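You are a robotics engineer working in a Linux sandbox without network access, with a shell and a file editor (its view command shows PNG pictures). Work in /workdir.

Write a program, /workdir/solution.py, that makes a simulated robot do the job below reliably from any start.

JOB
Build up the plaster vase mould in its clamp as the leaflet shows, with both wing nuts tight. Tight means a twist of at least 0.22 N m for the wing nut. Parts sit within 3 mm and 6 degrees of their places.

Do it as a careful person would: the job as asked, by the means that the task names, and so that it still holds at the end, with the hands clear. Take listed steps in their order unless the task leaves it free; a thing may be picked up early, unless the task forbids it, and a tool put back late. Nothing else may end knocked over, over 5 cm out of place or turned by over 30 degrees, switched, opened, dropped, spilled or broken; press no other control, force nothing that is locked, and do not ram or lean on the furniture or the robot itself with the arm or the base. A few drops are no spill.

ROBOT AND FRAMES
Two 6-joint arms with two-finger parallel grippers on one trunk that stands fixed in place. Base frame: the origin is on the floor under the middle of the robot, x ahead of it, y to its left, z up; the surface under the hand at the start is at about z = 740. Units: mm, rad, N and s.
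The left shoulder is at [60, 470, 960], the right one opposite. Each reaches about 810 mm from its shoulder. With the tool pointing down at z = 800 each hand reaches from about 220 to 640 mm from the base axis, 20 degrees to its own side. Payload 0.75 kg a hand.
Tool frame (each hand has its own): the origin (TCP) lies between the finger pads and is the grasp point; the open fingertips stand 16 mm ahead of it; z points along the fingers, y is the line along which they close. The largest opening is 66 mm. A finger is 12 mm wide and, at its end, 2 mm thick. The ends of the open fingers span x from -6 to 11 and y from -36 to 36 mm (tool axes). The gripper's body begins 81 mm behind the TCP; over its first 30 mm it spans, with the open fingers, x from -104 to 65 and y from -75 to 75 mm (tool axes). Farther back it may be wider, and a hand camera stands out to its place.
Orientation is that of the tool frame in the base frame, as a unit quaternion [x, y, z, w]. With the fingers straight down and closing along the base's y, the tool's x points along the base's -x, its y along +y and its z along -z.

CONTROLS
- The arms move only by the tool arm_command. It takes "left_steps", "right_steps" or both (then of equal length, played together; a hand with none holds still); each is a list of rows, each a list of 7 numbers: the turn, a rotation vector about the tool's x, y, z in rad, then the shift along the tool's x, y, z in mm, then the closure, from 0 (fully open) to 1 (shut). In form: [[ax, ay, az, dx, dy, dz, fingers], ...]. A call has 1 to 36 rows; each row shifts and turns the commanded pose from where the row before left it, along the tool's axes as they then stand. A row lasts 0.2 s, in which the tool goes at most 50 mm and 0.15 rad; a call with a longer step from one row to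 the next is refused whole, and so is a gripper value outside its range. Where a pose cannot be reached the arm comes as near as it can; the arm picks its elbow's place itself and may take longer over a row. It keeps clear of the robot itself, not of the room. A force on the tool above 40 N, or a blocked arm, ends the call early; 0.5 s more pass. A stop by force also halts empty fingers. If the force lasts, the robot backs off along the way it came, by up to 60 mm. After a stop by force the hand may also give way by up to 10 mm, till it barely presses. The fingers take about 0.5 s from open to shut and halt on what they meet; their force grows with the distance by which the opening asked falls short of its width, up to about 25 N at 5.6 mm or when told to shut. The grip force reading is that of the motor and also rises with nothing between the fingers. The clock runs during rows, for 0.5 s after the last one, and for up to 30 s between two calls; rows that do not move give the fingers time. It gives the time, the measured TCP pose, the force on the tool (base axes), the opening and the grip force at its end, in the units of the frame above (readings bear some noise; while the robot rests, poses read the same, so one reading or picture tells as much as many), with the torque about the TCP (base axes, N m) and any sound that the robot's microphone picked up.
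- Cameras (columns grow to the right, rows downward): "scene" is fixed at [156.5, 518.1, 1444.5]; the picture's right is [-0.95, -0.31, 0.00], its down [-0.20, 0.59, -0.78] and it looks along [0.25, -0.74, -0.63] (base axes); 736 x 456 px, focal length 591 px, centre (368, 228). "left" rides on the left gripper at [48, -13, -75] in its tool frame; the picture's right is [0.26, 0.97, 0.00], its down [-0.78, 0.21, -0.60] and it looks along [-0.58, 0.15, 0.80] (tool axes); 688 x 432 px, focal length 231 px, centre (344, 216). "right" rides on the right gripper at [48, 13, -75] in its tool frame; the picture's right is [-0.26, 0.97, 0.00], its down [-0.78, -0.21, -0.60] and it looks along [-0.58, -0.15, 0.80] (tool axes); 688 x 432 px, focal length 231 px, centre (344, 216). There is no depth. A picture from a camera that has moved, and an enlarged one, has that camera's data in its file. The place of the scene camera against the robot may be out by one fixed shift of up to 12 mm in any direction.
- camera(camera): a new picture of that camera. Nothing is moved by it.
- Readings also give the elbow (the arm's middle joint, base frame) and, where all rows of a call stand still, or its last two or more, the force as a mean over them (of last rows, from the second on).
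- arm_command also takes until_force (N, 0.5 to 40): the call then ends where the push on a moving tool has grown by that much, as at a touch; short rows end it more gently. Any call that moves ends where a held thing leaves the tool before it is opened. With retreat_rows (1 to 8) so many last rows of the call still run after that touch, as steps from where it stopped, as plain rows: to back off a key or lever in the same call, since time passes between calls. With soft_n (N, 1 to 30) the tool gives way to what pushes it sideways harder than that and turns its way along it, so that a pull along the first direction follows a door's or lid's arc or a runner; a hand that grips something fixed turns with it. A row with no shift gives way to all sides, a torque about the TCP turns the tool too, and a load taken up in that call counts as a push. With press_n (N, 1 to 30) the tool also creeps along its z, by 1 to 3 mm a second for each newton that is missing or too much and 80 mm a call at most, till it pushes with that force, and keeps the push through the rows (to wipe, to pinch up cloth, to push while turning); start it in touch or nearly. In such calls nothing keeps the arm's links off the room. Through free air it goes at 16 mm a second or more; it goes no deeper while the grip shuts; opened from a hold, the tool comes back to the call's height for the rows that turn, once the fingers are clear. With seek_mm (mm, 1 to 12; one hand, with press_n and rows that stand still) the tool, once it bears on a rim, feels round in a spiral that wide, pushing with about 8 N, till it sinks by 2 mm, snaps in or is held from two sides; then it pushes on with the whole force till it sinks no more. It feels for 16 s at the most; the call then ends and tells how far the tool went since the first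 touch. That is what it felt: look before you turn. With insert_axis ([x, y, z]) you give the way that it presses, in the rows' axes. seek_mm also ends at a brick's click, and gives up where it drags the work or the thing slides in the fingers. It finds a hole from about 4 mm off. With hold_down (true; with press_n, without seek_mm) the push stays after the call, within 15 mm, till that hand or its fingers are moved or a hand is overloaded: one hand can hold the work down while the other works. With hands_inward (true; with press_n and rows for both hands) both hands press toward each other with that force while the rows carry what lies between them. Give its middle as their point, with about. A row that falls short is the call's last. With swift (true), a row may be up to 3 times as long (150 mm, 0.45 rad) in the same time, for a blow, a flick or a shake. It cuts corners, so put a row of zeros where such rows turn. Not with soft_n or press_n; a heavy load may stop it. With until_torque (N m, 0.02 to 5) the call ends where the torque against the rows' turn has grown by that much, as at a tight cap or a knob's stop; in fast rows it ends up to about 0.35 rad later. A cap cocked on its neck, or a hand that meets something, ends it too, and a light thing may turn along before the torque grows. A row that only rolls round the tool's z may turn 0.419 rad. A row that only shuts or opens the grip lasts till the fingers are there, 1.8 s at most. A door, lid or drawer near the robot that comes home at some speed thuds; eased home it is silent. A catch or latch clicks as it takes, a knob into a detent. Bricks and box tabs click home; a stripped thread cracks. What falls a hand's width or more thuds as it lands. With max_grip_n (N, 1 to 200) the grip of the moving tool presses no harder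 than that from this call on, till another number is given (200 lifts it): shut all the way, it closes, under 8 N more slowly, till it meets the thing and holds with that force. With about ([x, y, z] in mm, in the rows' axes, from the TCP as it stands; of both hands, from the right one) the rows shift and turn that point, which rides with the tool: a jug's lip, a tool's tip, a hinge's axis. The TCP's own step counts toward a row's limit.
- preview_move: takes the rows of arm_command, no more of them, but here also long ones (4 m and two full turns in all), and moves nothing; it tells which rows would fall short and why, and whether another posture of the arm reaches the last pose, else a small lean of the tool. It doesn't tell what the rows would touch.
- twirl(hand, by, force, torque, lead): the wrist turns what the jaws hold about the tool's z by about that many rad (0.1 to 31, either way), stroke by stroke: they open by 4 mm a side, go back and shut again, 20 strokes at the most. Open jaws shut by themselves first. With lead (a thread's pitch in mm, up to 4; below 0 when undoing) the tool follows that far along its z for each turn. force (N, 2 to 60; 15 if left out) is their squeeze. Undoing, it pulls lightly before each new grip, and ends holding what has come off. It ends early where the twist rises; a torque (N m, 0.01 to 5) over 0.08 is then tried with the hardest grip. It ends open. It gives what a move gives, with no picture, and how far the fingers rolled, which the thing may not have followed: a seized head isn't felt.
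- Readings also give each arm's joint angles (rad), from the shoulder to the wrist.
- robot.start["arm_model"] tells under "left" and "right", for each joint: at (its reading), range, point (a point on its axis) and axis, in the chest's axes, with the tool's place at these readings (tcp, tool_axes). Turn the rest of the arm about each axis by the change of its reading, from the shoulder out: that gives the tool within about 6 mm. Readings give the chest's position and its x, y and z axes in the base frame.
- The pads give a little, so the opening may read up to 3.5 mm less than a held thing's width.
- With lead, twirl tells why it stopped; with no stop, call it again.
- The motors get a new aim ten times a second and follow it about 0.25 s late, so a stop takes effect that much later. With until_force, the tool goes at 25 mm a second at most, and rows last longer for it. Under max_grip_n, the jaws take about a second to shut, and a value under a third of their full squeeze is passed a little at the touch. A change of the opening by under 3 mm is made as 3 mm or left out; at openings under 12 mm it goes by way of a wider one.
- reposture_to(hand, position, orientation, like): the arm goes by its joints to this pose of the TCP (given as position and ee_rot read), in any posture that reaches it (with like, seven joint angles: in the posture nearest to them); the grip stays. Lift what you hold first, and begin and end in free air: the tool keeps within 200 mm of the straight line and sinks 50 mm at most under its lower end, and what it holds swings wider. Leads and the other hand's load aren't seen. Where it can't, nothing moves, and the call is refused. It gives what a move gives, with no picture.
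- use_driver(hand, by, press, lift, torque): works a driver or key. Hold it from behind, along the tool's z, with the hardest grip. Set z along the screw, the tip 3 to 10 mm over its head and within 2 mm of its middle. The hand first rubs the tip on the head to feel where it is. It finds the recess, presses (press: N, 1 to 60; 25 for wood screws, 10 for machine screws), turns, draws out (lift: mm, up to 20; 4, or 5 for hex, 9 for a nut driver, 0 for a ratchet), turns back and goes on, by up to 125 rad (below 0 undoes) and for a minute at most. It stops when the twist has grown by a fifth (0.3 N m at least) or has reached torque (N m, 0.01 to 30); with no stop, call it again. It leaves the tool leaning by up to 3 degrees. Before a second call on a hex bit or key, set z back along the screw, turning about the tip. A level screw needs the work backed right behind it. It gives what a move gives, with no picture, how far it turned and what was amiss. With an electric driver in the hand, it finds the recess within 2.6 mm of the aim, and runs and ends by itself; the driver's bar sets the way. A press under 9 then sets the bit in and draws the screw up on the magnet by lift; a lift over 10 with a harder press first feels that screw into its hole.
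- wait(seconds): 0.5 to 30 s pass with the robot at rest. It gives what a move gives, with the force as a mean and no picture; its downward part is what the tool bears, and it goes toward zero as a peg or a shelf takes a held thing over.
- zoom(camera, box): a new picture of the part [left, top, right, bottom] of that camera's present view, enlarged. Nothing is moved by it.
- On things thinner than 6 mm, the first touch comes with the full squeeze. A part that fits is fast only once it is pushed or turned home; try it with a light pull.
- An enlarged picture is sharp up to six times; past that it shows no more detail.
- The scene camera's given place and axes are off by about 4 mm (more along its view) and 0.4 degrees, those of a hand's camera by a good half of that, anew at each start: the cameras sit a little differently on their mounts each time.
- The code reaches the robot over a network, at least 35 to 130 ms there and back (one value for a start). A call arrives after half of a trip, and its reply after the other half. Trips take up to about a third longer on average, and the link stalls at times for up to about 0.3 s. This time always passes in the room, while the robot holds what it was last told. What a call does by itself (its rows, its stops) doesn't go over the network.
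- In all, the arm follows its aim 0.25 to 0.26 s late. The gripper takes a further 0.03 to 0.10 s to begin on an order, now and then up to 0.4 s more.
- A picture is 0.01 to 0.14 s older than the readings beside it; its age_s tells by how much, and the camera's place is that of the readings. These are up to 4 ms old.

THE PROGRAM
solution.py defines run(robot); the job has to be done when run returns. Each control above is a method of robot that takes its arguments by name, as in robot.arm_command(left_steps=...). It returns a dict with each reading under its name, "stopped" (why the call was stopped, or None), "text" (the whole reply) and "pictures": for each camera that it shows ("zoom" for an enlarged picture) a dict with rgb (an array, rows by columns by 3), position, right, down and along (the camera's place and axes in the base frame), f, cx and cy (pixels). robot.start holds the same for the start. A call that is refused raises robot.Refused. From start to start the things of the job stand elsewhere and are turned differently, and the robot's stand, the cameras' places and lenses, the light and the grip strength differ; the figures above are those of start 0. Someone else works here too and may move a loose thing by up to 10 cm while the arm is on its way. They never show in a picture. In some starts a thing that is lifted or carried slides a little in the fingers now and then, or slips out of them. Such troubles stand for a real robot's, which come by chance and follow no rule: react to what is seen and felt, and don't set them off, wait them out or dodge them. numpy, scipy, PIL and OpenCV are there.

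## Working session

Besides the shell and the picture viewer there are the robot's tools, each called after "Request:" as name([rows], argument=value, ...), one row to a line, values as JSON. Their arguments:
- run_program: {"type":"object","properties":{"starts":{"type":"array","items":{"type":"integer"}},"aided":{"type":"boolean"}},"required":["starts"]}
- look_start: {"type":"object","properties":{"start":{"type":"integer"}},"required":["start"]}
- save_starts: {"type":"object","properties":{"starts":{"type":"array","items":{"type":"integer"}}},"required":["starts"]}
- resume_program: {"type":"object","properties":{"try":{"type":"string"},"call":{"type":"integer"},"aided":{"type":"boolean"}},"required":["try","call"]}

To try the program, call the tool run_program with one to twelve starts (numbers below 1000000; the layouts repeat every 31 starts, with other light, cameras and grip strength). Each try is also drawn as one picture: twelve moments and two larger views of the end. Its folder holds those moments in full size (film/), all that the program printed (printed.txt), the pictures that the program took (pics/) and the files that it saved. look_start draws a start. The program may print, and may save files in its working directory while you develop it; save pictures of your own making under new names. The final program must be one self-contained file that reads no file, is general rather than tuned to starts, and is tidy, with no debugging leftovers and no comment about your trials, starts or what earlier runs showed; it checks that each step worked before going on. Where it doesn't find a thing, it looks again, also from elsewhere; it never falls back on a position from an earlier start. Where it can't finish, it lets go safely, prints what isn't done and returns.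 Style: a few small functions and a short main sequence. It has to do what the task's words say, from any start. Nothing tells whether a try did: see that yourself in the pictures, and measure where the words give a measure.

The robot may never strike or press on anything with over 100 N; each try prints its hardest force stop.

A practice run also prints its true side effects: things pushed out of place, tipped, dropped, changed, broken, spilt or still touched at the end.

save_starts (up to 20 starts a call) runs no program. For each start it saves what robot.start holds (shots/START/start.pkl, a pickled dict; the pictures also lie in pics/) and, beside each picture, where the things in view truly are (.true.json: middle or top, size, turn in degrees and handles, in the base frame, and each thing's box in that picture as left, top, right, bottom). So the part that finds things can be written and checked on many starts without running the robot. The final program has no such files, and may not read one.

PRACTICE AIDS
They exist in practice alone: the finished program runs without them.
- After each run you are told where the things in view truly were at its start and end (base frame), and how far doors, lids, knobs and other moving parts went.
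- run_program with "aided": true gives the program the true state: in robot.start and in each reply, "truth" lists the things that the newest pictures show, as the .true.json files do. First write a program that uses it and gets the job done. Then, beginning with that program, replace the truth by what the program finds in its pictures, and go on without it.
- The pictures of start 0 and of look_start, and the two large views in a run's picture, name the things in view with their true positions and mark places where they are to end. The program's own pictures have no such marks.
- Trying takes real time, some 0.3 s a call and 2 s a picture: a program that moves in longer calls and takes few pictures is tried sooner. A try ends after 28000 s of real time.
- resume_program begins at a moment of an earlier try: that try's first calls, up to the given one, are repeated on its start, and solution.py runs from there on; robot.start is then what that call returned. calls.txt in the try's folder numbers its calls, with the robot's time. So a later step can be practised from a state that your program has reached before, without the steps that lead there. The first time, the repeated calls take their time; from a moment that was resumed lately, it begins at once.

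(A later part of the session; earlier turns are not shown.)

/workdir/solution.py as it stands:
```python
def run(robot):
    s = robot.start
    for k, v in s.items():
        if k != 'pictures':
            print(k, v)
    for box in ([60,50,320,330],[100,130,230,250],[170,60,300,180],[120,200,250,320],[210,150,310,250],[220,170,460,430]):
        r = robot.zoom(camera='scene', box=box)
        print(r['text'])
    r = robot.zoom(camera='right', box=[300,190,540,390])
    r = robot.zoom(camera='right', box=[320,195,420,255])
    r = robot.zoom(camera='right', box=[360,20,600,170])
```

View /tmp/sc0.png

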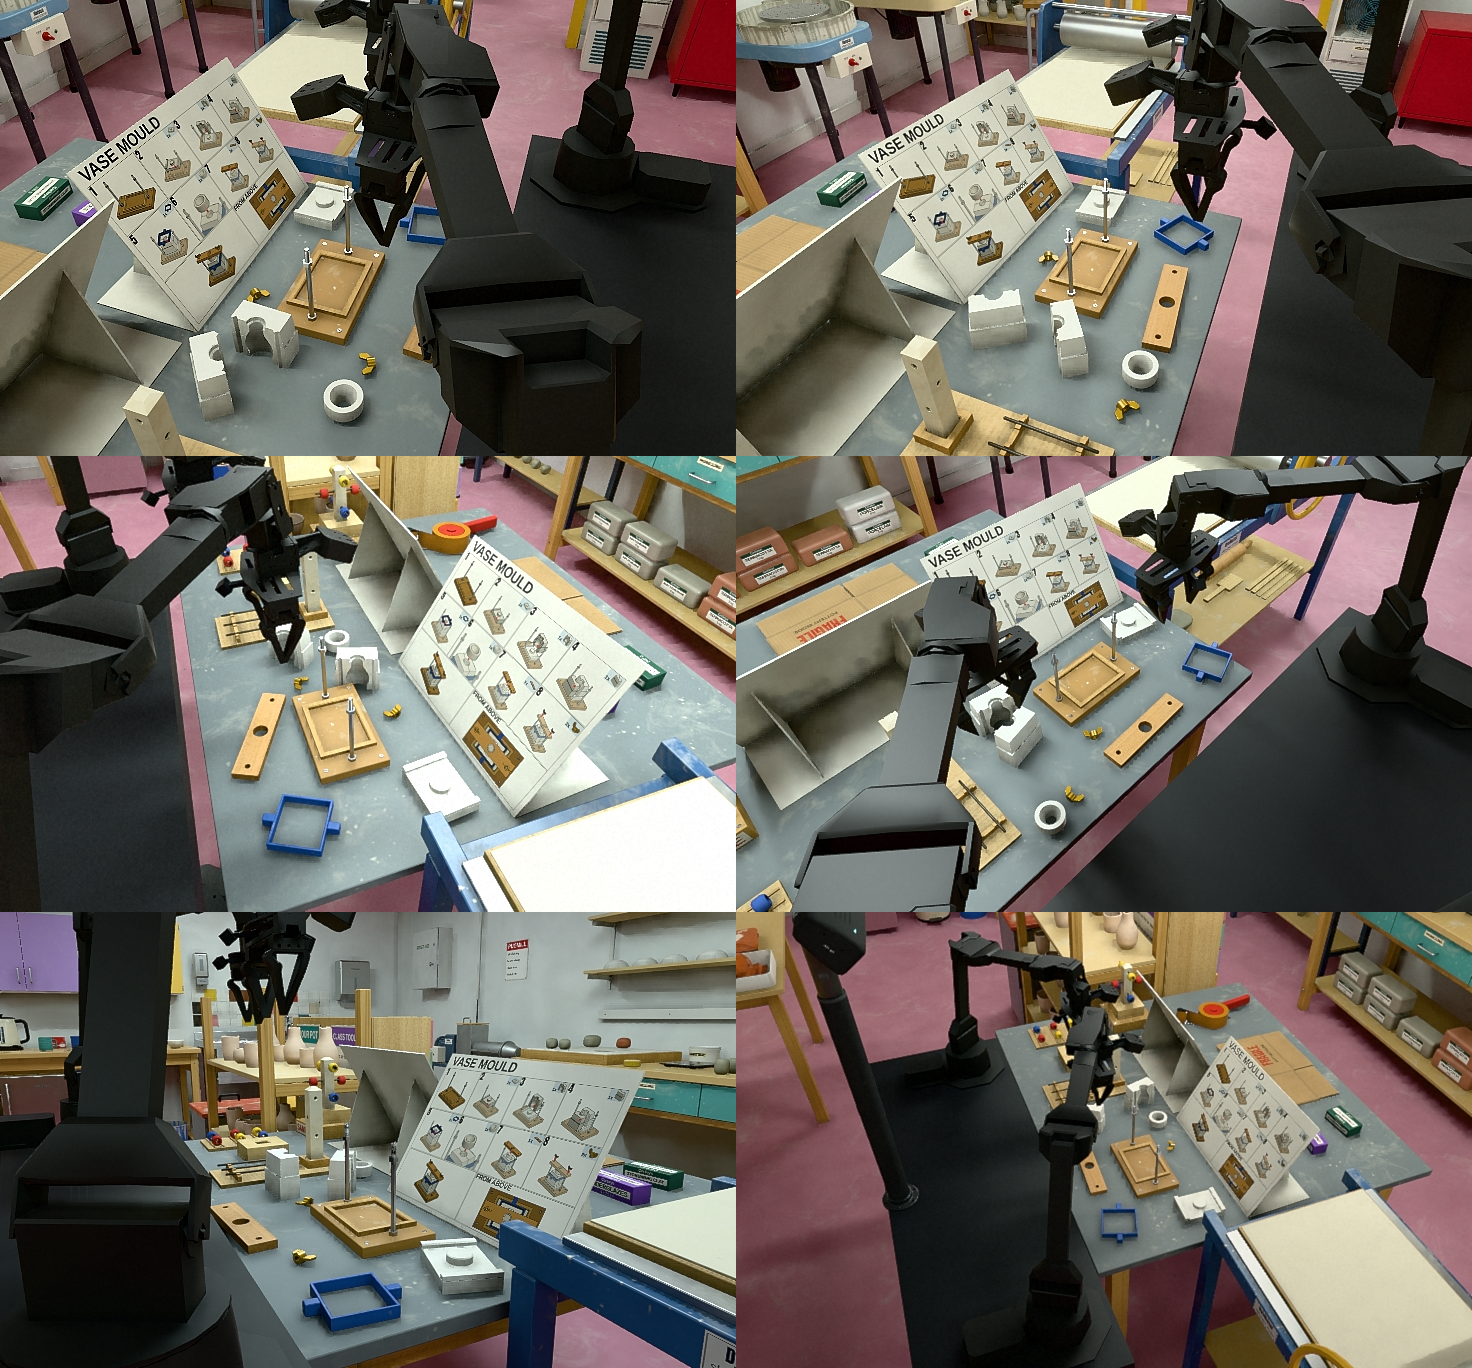

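View /tmp/sc6.png

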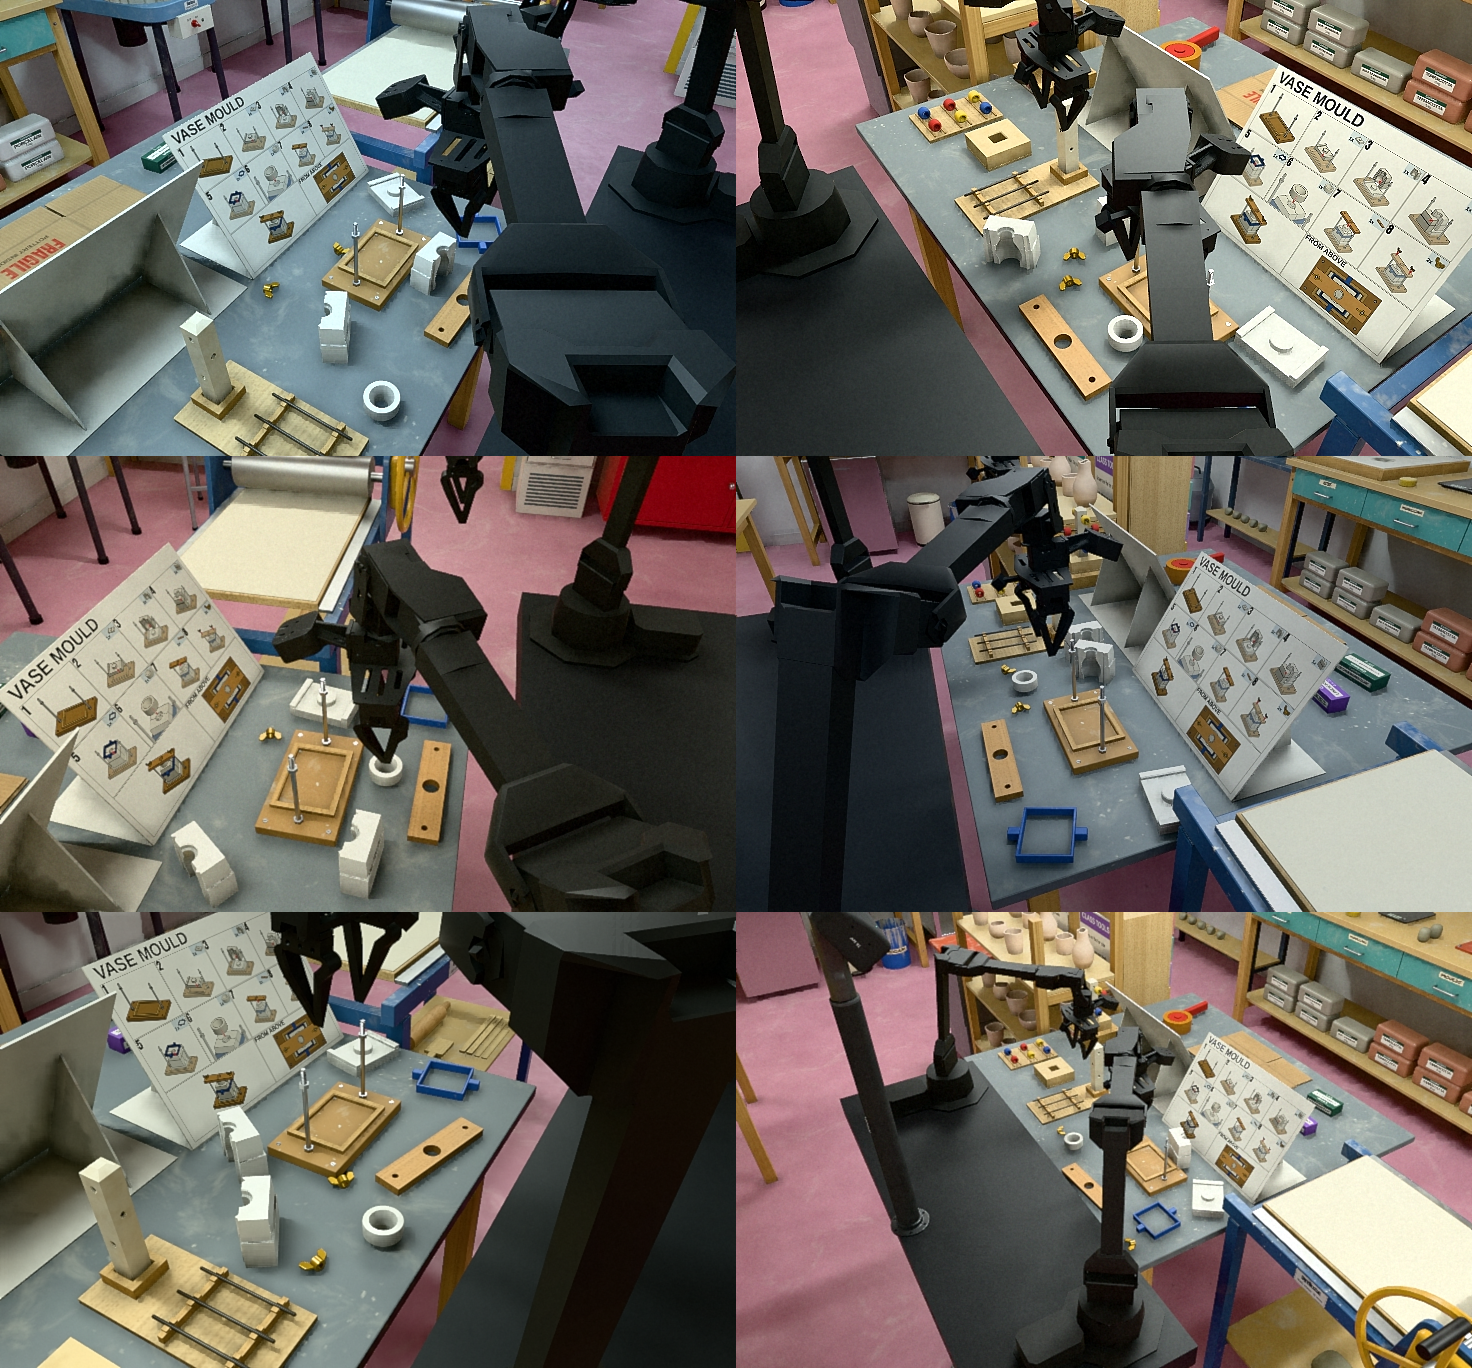

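View /tmp/sc12.png

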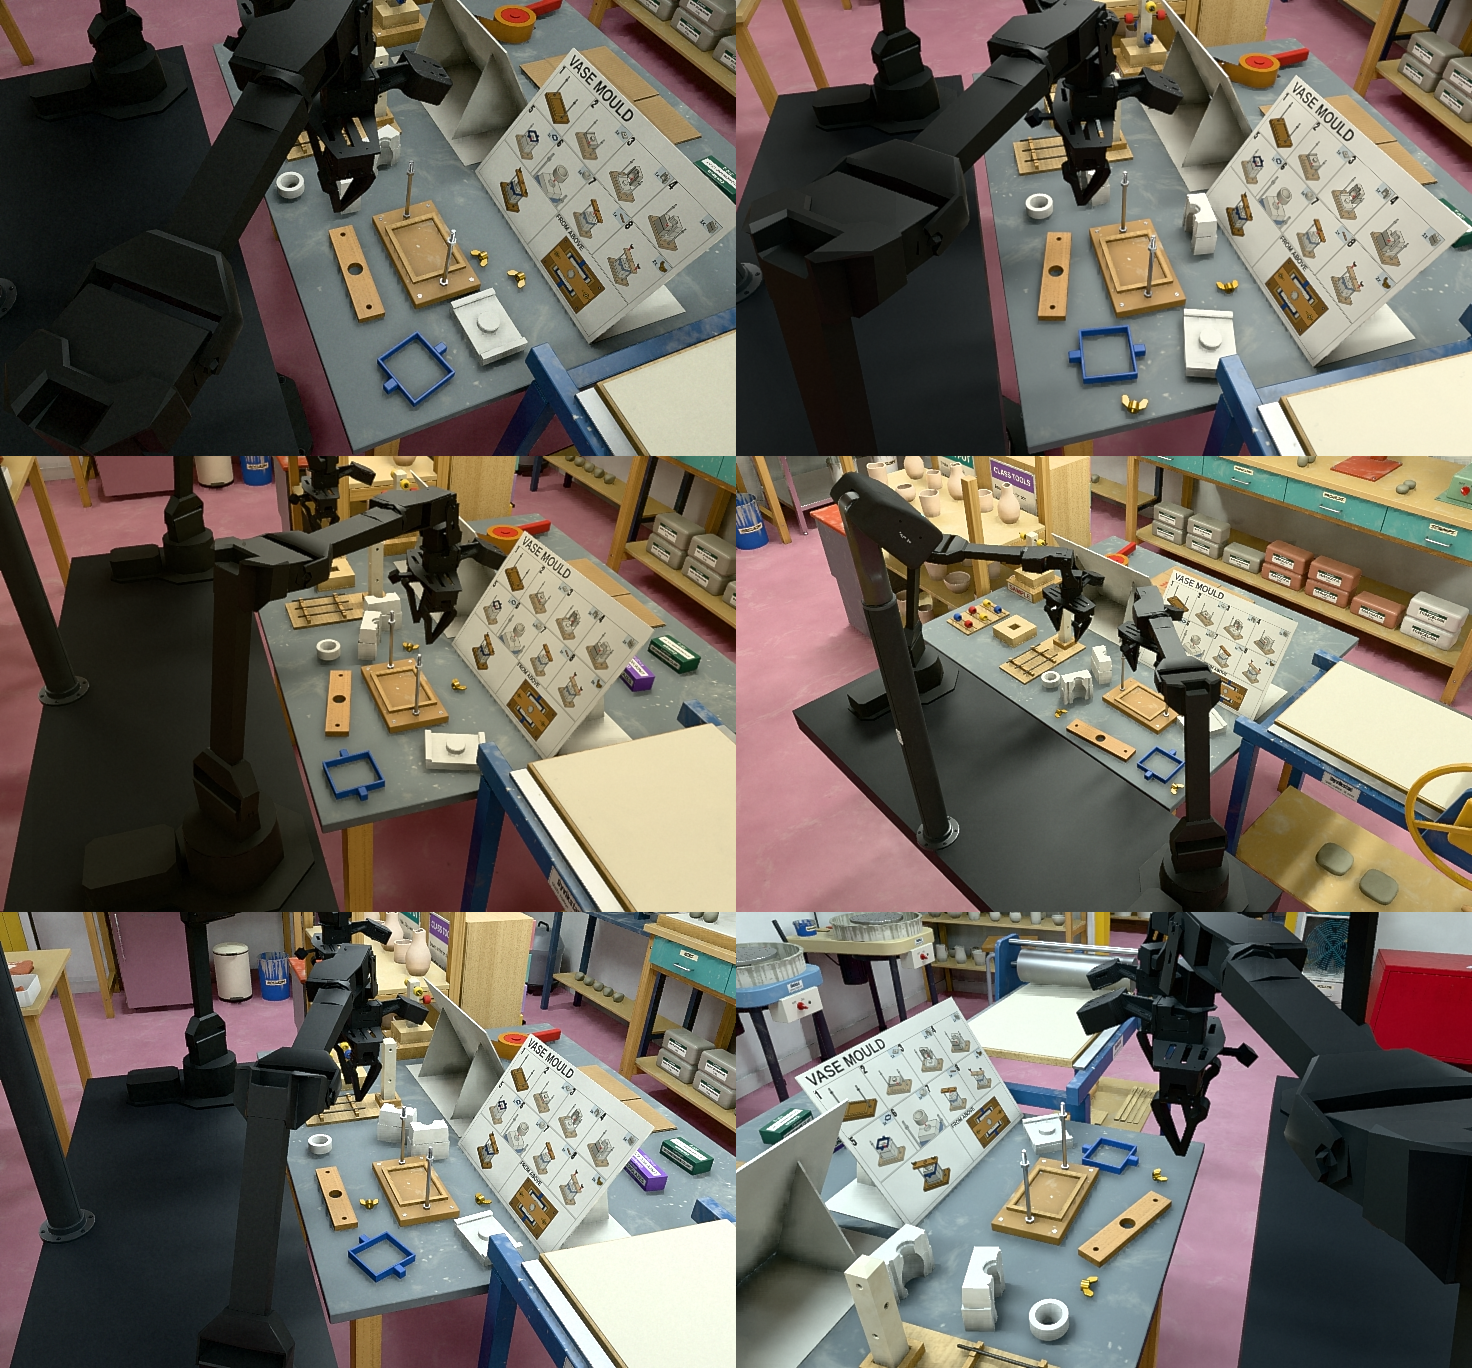

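```bash
mkdir -p /workdir/dev; cd /workdir/dev; cat > lib0.py <<'EOF'
import numpy as np, pickle
from scipy.spatial.transform import Rotation as Rot

def down(yaw_deg=0.0, pitch=0.0):
    R0 = np.array([[-1,0,0],[0,1,0],[0,0,-1.0]])
    return Rot.from_euler('z', yaw_deg, degrees=True).as_matrix() @ R0 @ Rot.from_euler('y', pitch, degrees=True).as_matrix()

class Arm:
    def __init__(s, robot, side):
        s.robot, s.side = robot, side
        s.read(robot.start)
        s.cp, s.cR = s.p.copy(), s.R.copy()
        s.g = 0.0
    def read(s, r):
        s.r = r
        s.p = np.array(r[s.side+'_position']); s.R = Rot.from_quat(r[s.side+'_ee_rot']).as_matrix()
        s.f = np.array(r[s.side+'_force']); s.w = r[s.side+'_gripper_width']; s.q = np.array(r[s.side+'_joint angles'])
    def rows(s, p, R, g=None, step=30, astep=0.12):
        g = s.g if g is None else g
        p = np.array(p, float)
        rv = Rot.from_matrix(s.cR.T @ R).as_rotvec()
        n = int(max(1, np.ceil(np.linalg.norm(p-s.cp)/step), np.ceil(np.linalg.norm(rv)/astep)))
        out = []
        for i in range(n):
            Ri = s.cR @ Rot.from_rotvec(rv*i/n).as_matrix()
            out.append([*(rv/n), *(Ri.T @ (p-s.cp)/n), g])
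        s.cp, s.cR, s.g = p, R, g
        return [[float(x) for x in r] for r in out]
    def go(s, p, R=None, g=None, step=30, hold=0, **kw):
        R = s.cR if R is None else R
        rows = s.rows(p, R, g, step) + [[0,0,0,0,0,0,s.g]]*hold
        for i in range(0, len(rows), 36):
            r = s.robot.arm_command(**{s.side+'_steps': rows[i:i+36]}, **kw)
        s.read(r)
        print(s.side, 'cmd', s.cp.round(1), 'got', s.p, 'rot err', np.degrees(Rot.from_matrix(s.R @ s.cR.T).as_rotvec()).round(2), 'f', s.f, 'w', s.w, 'q', s.q, r['stopped'], list(r.get('pictures', {})), r['clock'])
        return r
EOF
cat > e1.py <<'EOF'
def run(robot):
    import os
    print(os.getcwd())
    R = Arm(robot, 'right'); L = Arm(robot, 'left')
    r = L.go([250, 300, 1060], down(0))
    print(r['text'])
    r = R.go([480, -190, 980], down(0, 0))
    print(r['text'])
    robot.camera(camera='right')
    robot.camera(camera='scene')
    r = R.go([480, -190, 980], down(0, -35), g=1)
    robot.camera(camera='right')
    r = R.go([530, -190, 960], down(0, -35), g=1)
    robot.camera(camera='right')
    r = R.go([530, -190, 960], down(0, -55), g=1)
    robot.camera(camera='right')
    robot.camera(camera='scene')
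EOF
cat lib0.py e1.py > ../solution.py
```

```text
(no output)
```

Request:
run_program(starts=[0], aided=true)

```text
start 0: the program ran to its end; ended at 9 s after 11 calls; force stops 0; side effects: none; picture: runs/003_start0/film.png
truly, at the start (base frame, mm): plaster foot piece middle [536.0, -338.0, 754.0], turned -92.0 degrees; plaster mould half middle [522.0, 110.0, 780.0], turned -50.0 degrees; plaster mould half middle [486.0, 21.0, 780.0], turned 177.0 degrees; mould band middle [322.0, -350.0, 748.0], turned 98.0 degrees; plaster pouring collar middle [341.0, 78.0, 754.0], turned 76.0 degrees; clamp bar middle [258.0, -137.0, 747.0], turned -95.0 degrees; wing nut middle [332.0, 0.0, 748.0], turned 118.0 degrees; wing nut middle [550.0, -73.0, 748.0], turned -128.0 degrees; firing rod middle [355.0, 211.0, 763.0], turned 0.0 degrees; drilled post middle [495.0, 250.0, 838.0], turned -90.0 degrees; firing rod middle [355.0, 251.0, 763.0], turned 0.0 degrees; mould leaflet middle [695.0, -187.0, 873.0], turned -91.0 degrees; firing rod middle [355.0, 291.0, 763.0], turned 0.0 degrees; rod rest middle [400.0, 250.0, 753.0], turned -90.0 degrees
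truly, at the end (base frame, mm): plaster foot piece middle [536.0, -338.0, 754.0], turned -92.0 degrees; plaster mould half middle [522.0, 110.0, 780.0], turned -50.0 degrees; plaster mould half middle [486.0, 21.0, 780.0], turned 177.0 degrees; mould band middle [322.0, -350.0, 748.0], turned 98.0 degrees; plaster pouring collar middle [341.0, 78.0, 754.0], turned 76.0 degrees; clamp bar middle [258.0, -137.0, 747.0], turned -95.0 degrees; wing nut middle [332.0, 0.0, 748.0], turned 118.0 degrees; mould leaflet middle [695.0, -187.0, 873.0], turned -91.0 degrees; firing rod middle [355.0, 291.0, 763.0], turned 0.0 degrees; firing rod middle [355.0, 251.0, 763.0], turned 0.0 degrees; firing rod middle [355.0, 211.0, 763.0], turned 0.0 degrees; drilled post middle [495.0, 250.0, 838.0], turned -90.0 degrees; rod rest middle [400.0, 250.0, 753.0], turned -90.0 degrees; square foot middle [420.0, 410.0, 759.0], turned -90.0 degrees; bead board middle [400.0, 580.0, 746.0], turned -90.0 degrees
/workdir/runs/003_start0
left cmd [ 250.  300. 1060.] got [ 251.6  297.2 1058.4] rot err [-0.11  0.34  0.11] f [ 4.7 -4.5  3.8] w 65.9 q [ 0.73  -0.332  0.     1.918  0.005  1.559  0.73 ] None [] 2.5
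clock: 2.5
left_position: [251.6, 297.2, 1058.4]
left_ee_rot: [-0.001, 1.0, -0.001, -0.003]
left_force: [4.7, -4.5, 3.8]
left_ft_torque: [0.03, -0.06, 0.06]
left_gripper_width: 65.9
left_finger_force: 0.0
left_joint angles: [0.73, -0.332, 0.0, 1.918, 0.005, 1.559, 0.73]
left_elbow: [28.9, 498.2, 1262.8]
right_position: [374.2, -251.4, 1054.2]
right_ee_rot: [-0.001, 1.0, -0.001, -0.005]
right_force: [0.1, -0.2, 0.3]
right_ft_torque: [0.0, -0.05, -0.01]
right_gripper_width: 65.9
right_finger_force: 0.1
right_joint angles: [0.606, 0.086, 0.0, 1.485, 0.005, 1.583, 0.602]
right_elbow: [130.2, -422.0, 1254.0]
left joints allow a turn about the tool's z of: [3.665, -2.269]
chest position: [0.2, 0.2, 960.1]
chest axes: [[1.0, 0.0, 0.0], [0.0, 1.0, 0.0], [0.0, 0.0, 1.0]]
right cmd [ 480. -190.  980.] got [ 477.3 -190.   984. ] rot err [0.11 0.   0.11] f [-8.7 -5.5 -2.5] w 65.9 q [0.592 0.527 0.    1.063 0.002 1.552 0.588] None [] 4.1
clock: 4.1
left_position: [250.7, 298.9, 1058.6]
left_ee_rot: [0.0, 1.0, -0.004, -0.004]
left_force: [4.1, -5.0, 3.0]
left_ft_torque: [0.1, 0.08, 0.02]
left_gripper_width: 65.9
left_finger_force: 0.0
left_joint angles: [0.724, -0.339, 0.0, 1.923, 0.01, 1.559, 0.724]
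left_elbow: [27.9, 499.1, 1263.0]
right_position: [477.3, -190.0, 984.0]
right_ee_rot: [-0.001, 1.0, 0.001, 0.0]
right_force: [-8.7, -5.5, -2.5]
right_ft_torque: [0.1, -0.07, -0.06]
right_gripper_width: 65.9
right_finger_force: 0.1
right_joint angles: [0.592, 0.527, 0.0, 1.063, 0.002, 1.552, 0.588]
right_elbow: [228.1, -356.9, 1188.9]
right joints allow a turn about the tool's z of: [2.443, -3.491]
chest position: [0.2, 0.2, 960.1]
chest axes: [[1.0, 0.0, 0.0], [0.0, 1.0, 0.0], [0.0, 0.0, 1.0]]
right cmd [ 480. -190.  980.] got [ 481.3 -190.1  967.9] rot err [-1.02  1.76 -0.56] f [ 6.1  6.2 -0.2] w 0.0 q [ 0.74   0.272  0.     1.63  -0.527  0.873  1.011] None [] 6.1
right cmd [ 530. -190.  960.] got [ 526.5 -191.7  963. ] rot err [-0.04  0.09 -0.25] f [-5.5 -3.9 -0.3] w 0.0 q [ 0.67   0.368  0.     1.513 -0.504  0.827  0.937] None [] 7.2
right cmd [ 530. -190.  960.] got [ 531.5 -191.2  946.8] rot err [-0.91  1.61 -0.73] f [ 6.6  6.  -1.6] w 0.0 q [ 0.738  0.365  0.     1.742 -1.197  0.639  1.616] None [] 8.5
```

```bash
cd /workdir; cat > dev/mont.py <<'EOF'
import sys
from PIL import Image, ImageDraw
def mont(files, out, cols=2, scale=1.0, rot=False):
    ims=[Image.open(f).convert('RGB') for f in files]
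    w=int(max(i.width for i in ims)*scale); h=int(max(i.height for i in ims)*scale)
    rows=(len(ims)+cols-1)//cols
    W=Image.new('RGB',(w*cols,h*rows))
    for k,i in enumerate(ims):
        if rot: i=i.rotate(180)
        i=i.resize((int(i.width*scale),int(i.height*scale)),Image.LANCZOS)
        ImageDraw.Draw(i).text((3,3),files[k].split('/')[-1],fill=(255,255,0))
        W.paste(i,((k%cols)*w,(k//cols)*h))
    W.save(out)
if __name__=='__main__':
    a=sys.argv[1:]
    rot=False
    if a[0]=='-r': rot=True; a=a[1:]
    mont(a[3:],a[0],int(a[1]),float(a[2]),rot)
EOF
ls runs/003_start0/pics; python3 dev/mont.py /tmp/a.png 2 1 runs/003_start0/pics/00[1-9]*.png
```

```text
000_left.json
000_left.png
000_right.json
000_right.png
000_scene.json
000_scene.png
003_right.json
003_right.png
004_scene.json
004_scene.png
006_right.json
006_right.png
008_right.json
008_right.png
010_right.json
010_right.png
011_scene.json
011_scene.png
```

View /tmp/a.png

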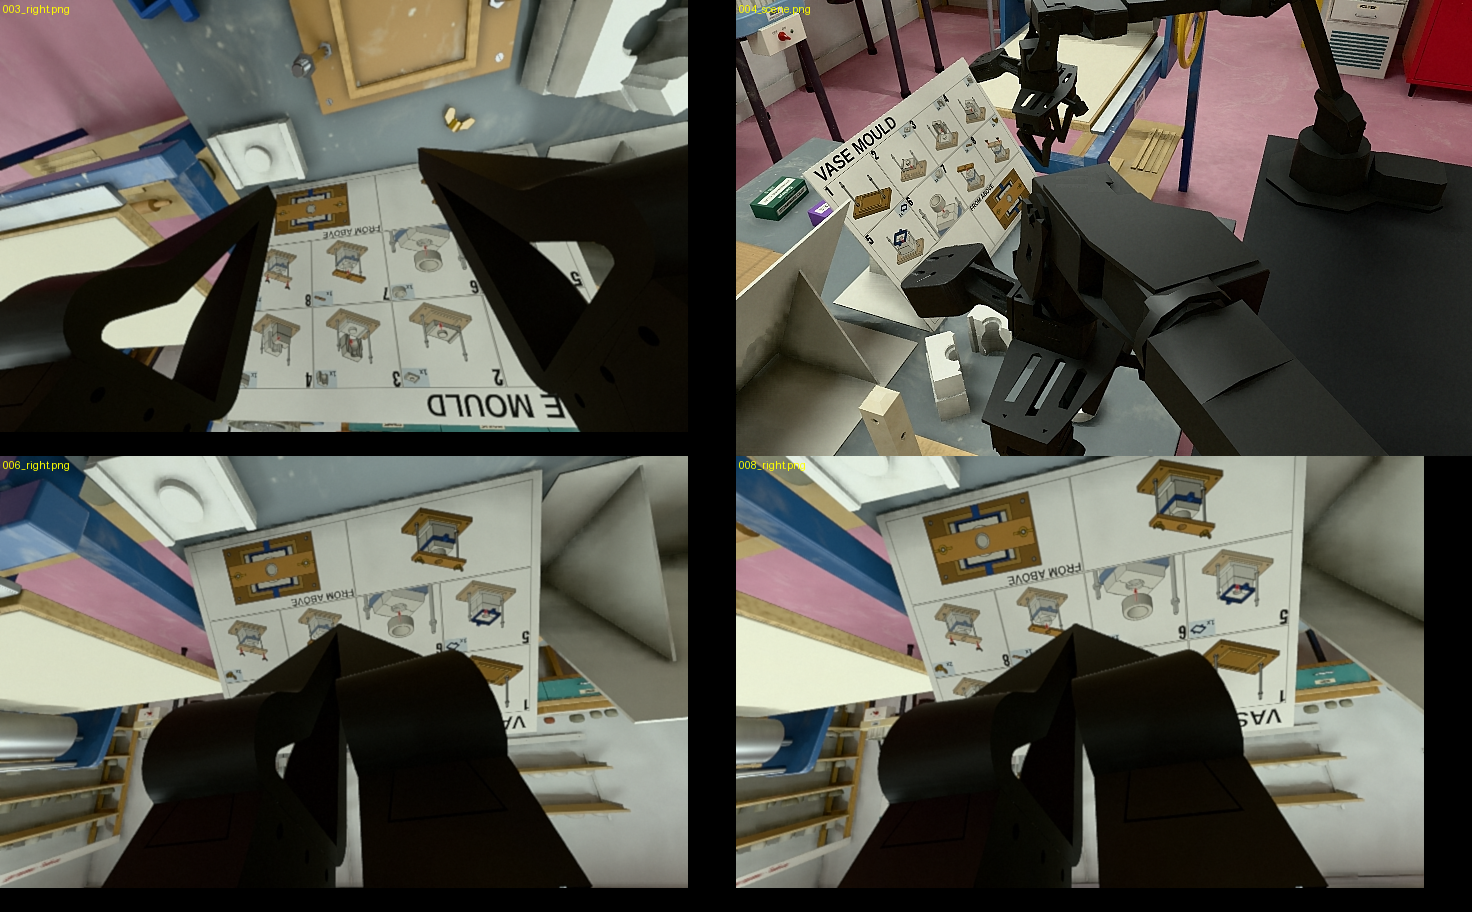

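```bash
cd /workdir/dev; cat >> lib0.py <<'EOF'

def proj(pic, X):
    d = np.array(X, float) - np.array(pic['position'])
    z = d @ np.array(pic['along'])
    return np.array([pic['cx'] + pic['f']*(d @ np.array(pic['right']))/z, pic['cy'] + pic['f']*(d @ np.array(pic['down']))/z])

def zoom_at(robot, cam, uv, k, W=688, H=432):
    w, h = W/k, H/k
    l = float(np.clip(uv[0]-w/2, 0, W-w)); t = float(np.clip(uv[1]-h/2, 0, H-h))
    return robot.zoom(camera=cam, box=[int(l), int(t), int(l+w), int(t+h)])
EOF
cat > e1.py <<'EOF'
def run(robot):
    R = Arm(robot, 'right'); L = Arm(robot, 'left')
    r = L.go([250, 400, 1060], down(0))
    r = R.go([530, -190, 960], down(0, -35), g=1)
    robot.camera(camera='right')
    for uv in ([245,85],[445,45],[395,135],[490,118]):
        zoom_at(robot, 'right', uv, 4)
    r = R.go([560, -190, 1000], down(0, -45), g=0)
    robot.camera(camera='right')
    for u in (230,330,430):
        for v in (120,190):
            zoom_at(robot, 'right', [u,v], 4)
EOF
cat lib0.py e1.py > ../solution.py
```

```text
(no output)
```

Request:
run_program(starts=[0], aided=true)

```text
start 0: the program ran to its end; ended at 7 s after 15 calls; force stops 0; side effects: none; picture: runs/004_start0/film.png
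truly, at the start (base frame, mm): plaster foot piece middle [536.0, -338.0, 754.0], turned -92.0 degrees; plaster mould half middle [522.0, 110.0, 780.0], turned -50.0 degrees; plaster mould half middle [486.0, 21.0, 780.0], turned 177.0 degrees; mould band middle [322.0, -350.0, 748.0], turned 98.0 degrees; plaster pouring collar middle [341.0, 78.0, 754.0], turned 76.0 degrees; clamp bar middle [258.0, -137.0, 747.0], turned -95.0 degrees; wing nut middle [332.0, 0.0, 748.0], turned 118.0 degrees; wing nut middle [550.0, -73.0, 748.0], turned -128.0 degrees; firing rod middle [355.0, 211.0, 763.0], turned 0.0 degrees; drilled post middle [495.0, 250.0, 838.0], turned -90.0 degrees; firing rod middle [355.0, 251.0, 763.0], turned 0.0 degrees; mould leaflet middle [695.0, -187.0, 873.0], turned -91.0 degrees; firing rod middle [355.0, 291.0, 763.0], turned 0.0 degrees; rod rest middle [400.0, 250.0, 753.0], turned -90.0 degrees
truly, at the end (base frame, mm): plaster foot piece middle [536.0, -338.0, 754.0], turned -92.0 degrees; plaster mould half middle [522.0, 110.0, 780.0], turned -50.0 degrees; plaster mould half middle [486.0, 21.0, 780.0], turned 177.0 degrees; mould band middle [322.0, -350.0, 748.0], turned 98.0 degrees; plaster pouring collar middle [341.0, 78.0, 754.0], turned 76.0 degrees; clamp bar middle [258.0, -137.0, 747.0], turned -95.0 degrees; wing nut middle [332.0, 0.0, 748.0], turned 118.0 degrees; mould leaflet middle [695.0, -187.0, 873.0], turned -91.0 degrees; firing rod middle [355.0, 291.0, 763.0], turned 0.0 degrees; square foot middle [420.0, 410.0, 759.0], turned -90.0 degrees; firing rod middle [355.0, 251.0, 763.0], turned 0.0 degrees; drilled post middle [495.0, 250.0, 838.0], turned -90.0 degrees; firing rod middle [355.0, 211.0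, 763.0], turned 0.0 degrees; rod rest middle [400.0, 250.0, 753.0], turned -90.0 degrees; bead board middle [400.0, 580.0, 746.0], turned -90.0 degrees
left cmd [ 250.  400. 1060.] got [ 251.9  398.3 1058.6] rot err [-0.69 -0.11  0.  ] f [ 5.4 -2.1  3.8] w 65.9 q [ 0.346 -0.515  0.     2.059  0.01   1.593  0.344] None [] 3.1
right cmd [ 530. -190.  960.] got [ 526.7 -192.6  963.2] rot err [ 0.07  0.56 -0.22] f [-5.6 -5.2  0. ] w 0.0 q [ 0.665  0.368  0.     1.508 -0.49   0.833  0.922] None [] 5.1
right cmd [ 560. -190. 1000.] got [ 556.8 -190.4  997.7] rot err [-0.45  0.84  0.19] f [-5.1 -3.6 -1.3] w 65.9 q [ 0.665  0.372  0.     1.457 -0.665  0.78   1.014] None [] 6.6
```

```bash
cd /workdir; ls runs/004_start0/pics/*.png; python3 dev/mont.py -r /tmp/a.png 2 1 runs/004_start0/pics/00[4-7]*.png;  python3 dev/mont.py -r /tmp/b.png 2 1 runs/004_start0/pics/009*.png runs/004_start0/pics/01*.png
```

```text
runs/004_start0/pics/000_left.png
runs/004_start0/pics/000_right.png
runs/004_start0/pics/000_scene.png
runs/004_start0/pics/004_right.png
runs/004_start0/pics/005_zoom.png
runs/004_start0/pics/006_zoom.png
runs/004_start0/pics/007_zoom.png
runs/004_start0/pics/008_zoom.png
runs/004_start0/pics/010_right.png
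runs/004_start0/pics/011_zoom.png
runs/004_start0/pics/012_zoom.png
runs/004_start0/pics/013_zoom.png
runs/004_start0/pics/014_zoom.png
runs/004_start0/pics/015_zoom.png
runs/004_start0/pics/016_zoom.pngTraceback (most recent call last):
  File "/workdir/dev/mont.py", line 18, in <module>
    mont(a[3:],a[0],int(a[1]),float(a[2]),rot)
    ~~~~^^^^^^^^^^^^^^^^^^^^^^^^^^^^^^^^^^^^^^
  File "/workdir/dev/mont.py", line 4, in mont
    ims=[Image.open(f).convert('RGB') for f in files]
         ~~~~~~~~~~^^^
    fp = builtins.open(filename, "rb")
FileNotFoundError: [Errno 2] No such file or directory: 'runs/004_start0/pics/009*.png'
```

View /tmp/a.png

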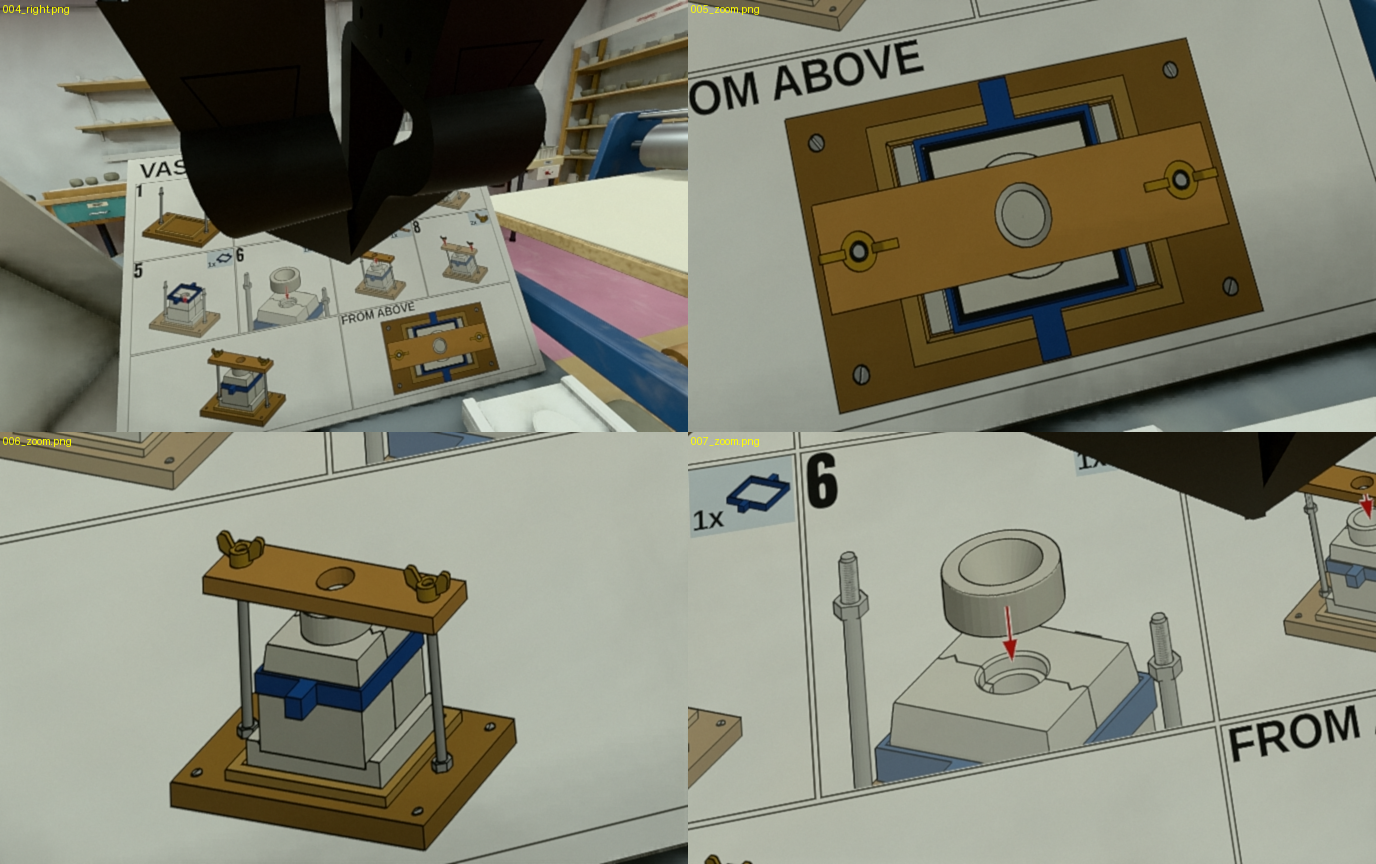

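View /tmp/b.png

```text
The path /tmp/b.png does not exist. Please provide a valid path.
```

```bash
cd /workdir; python3 dev/mont.py -r /tmp/b.png 2 1 runs/004_start0/pics/008*.png runs/004_start0/pics/01*.png
```

```text
(no output)
```

View /tmp/b.png

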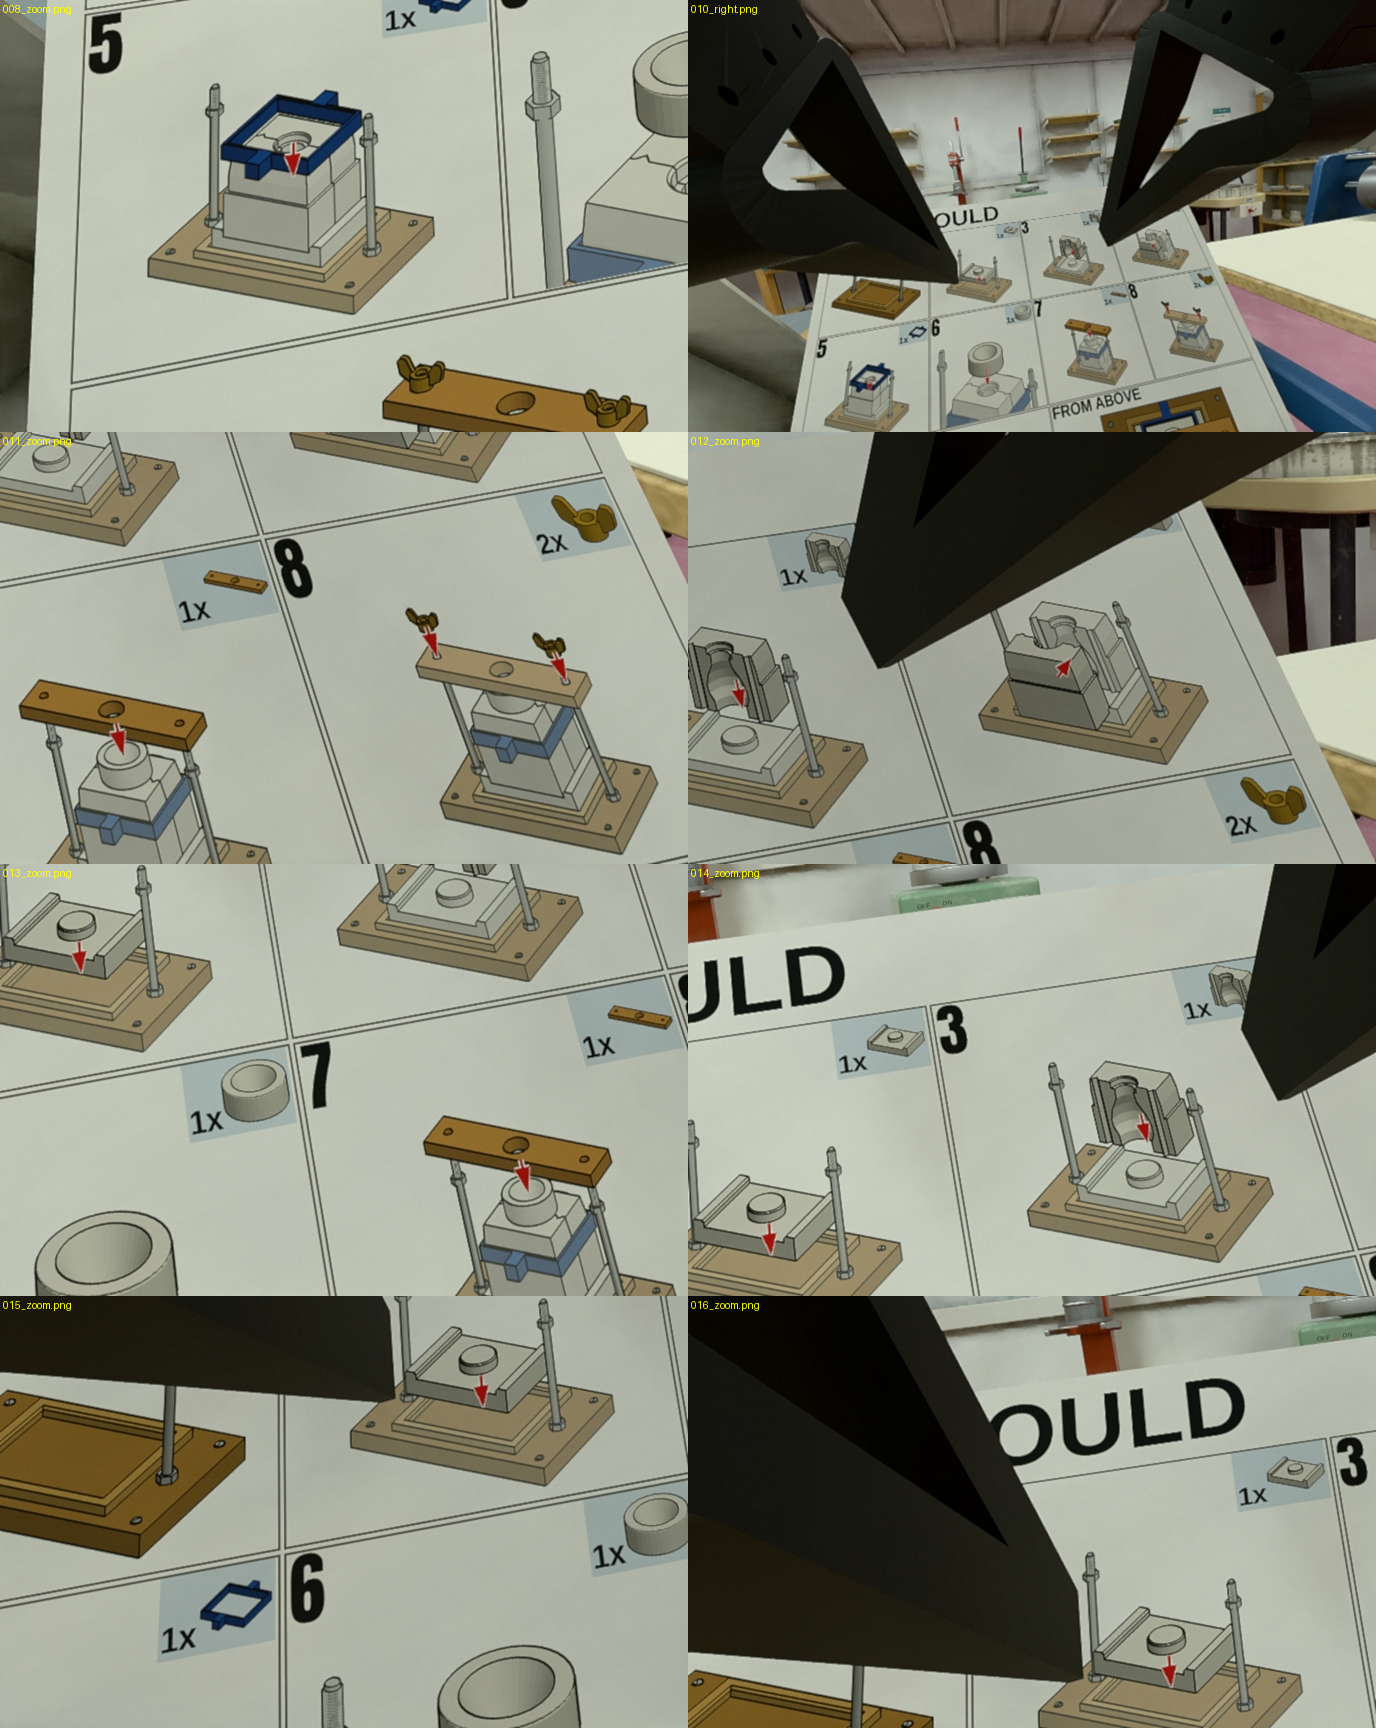

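```bash
cd /workdir/dev; cat > e2.py <<'EOF'
def run(robot):
    import json
    R = Arm(robot, 'right'); L = Arm(robot, 'left')
    T = [t for t in robot.start['truth'] if t['name'].startswith(('plaster','mould band','clamp','wing'))]
    rl = L.rows([200, 800, 1100], down(60)); rr = R.rows([200, -800, 1100], down(-60))
    n = max(len(rl), len(rr)); z=[[0]*7]
    robot.arm_command(left_steps=rl+z*(n-len(rl)), right_steps=rr+z*(n-len(rr)))
    r = robot.camera(camera='scene')
    pic = r['pictures']['scene']
    out = []
    for t in T:
        r = zoom_at(robot, 'scene', proj(pic, t['centre']), 6 if t['name']!='clamp bar' else 4, 736, 456)
        out.append((t, r['pictures']['zoom']))
    pickle.dump(out, open('z.pkl','wb'))
EOF
cat lib0.py e2.py > ../solution.py
```

```text
(no output)
```

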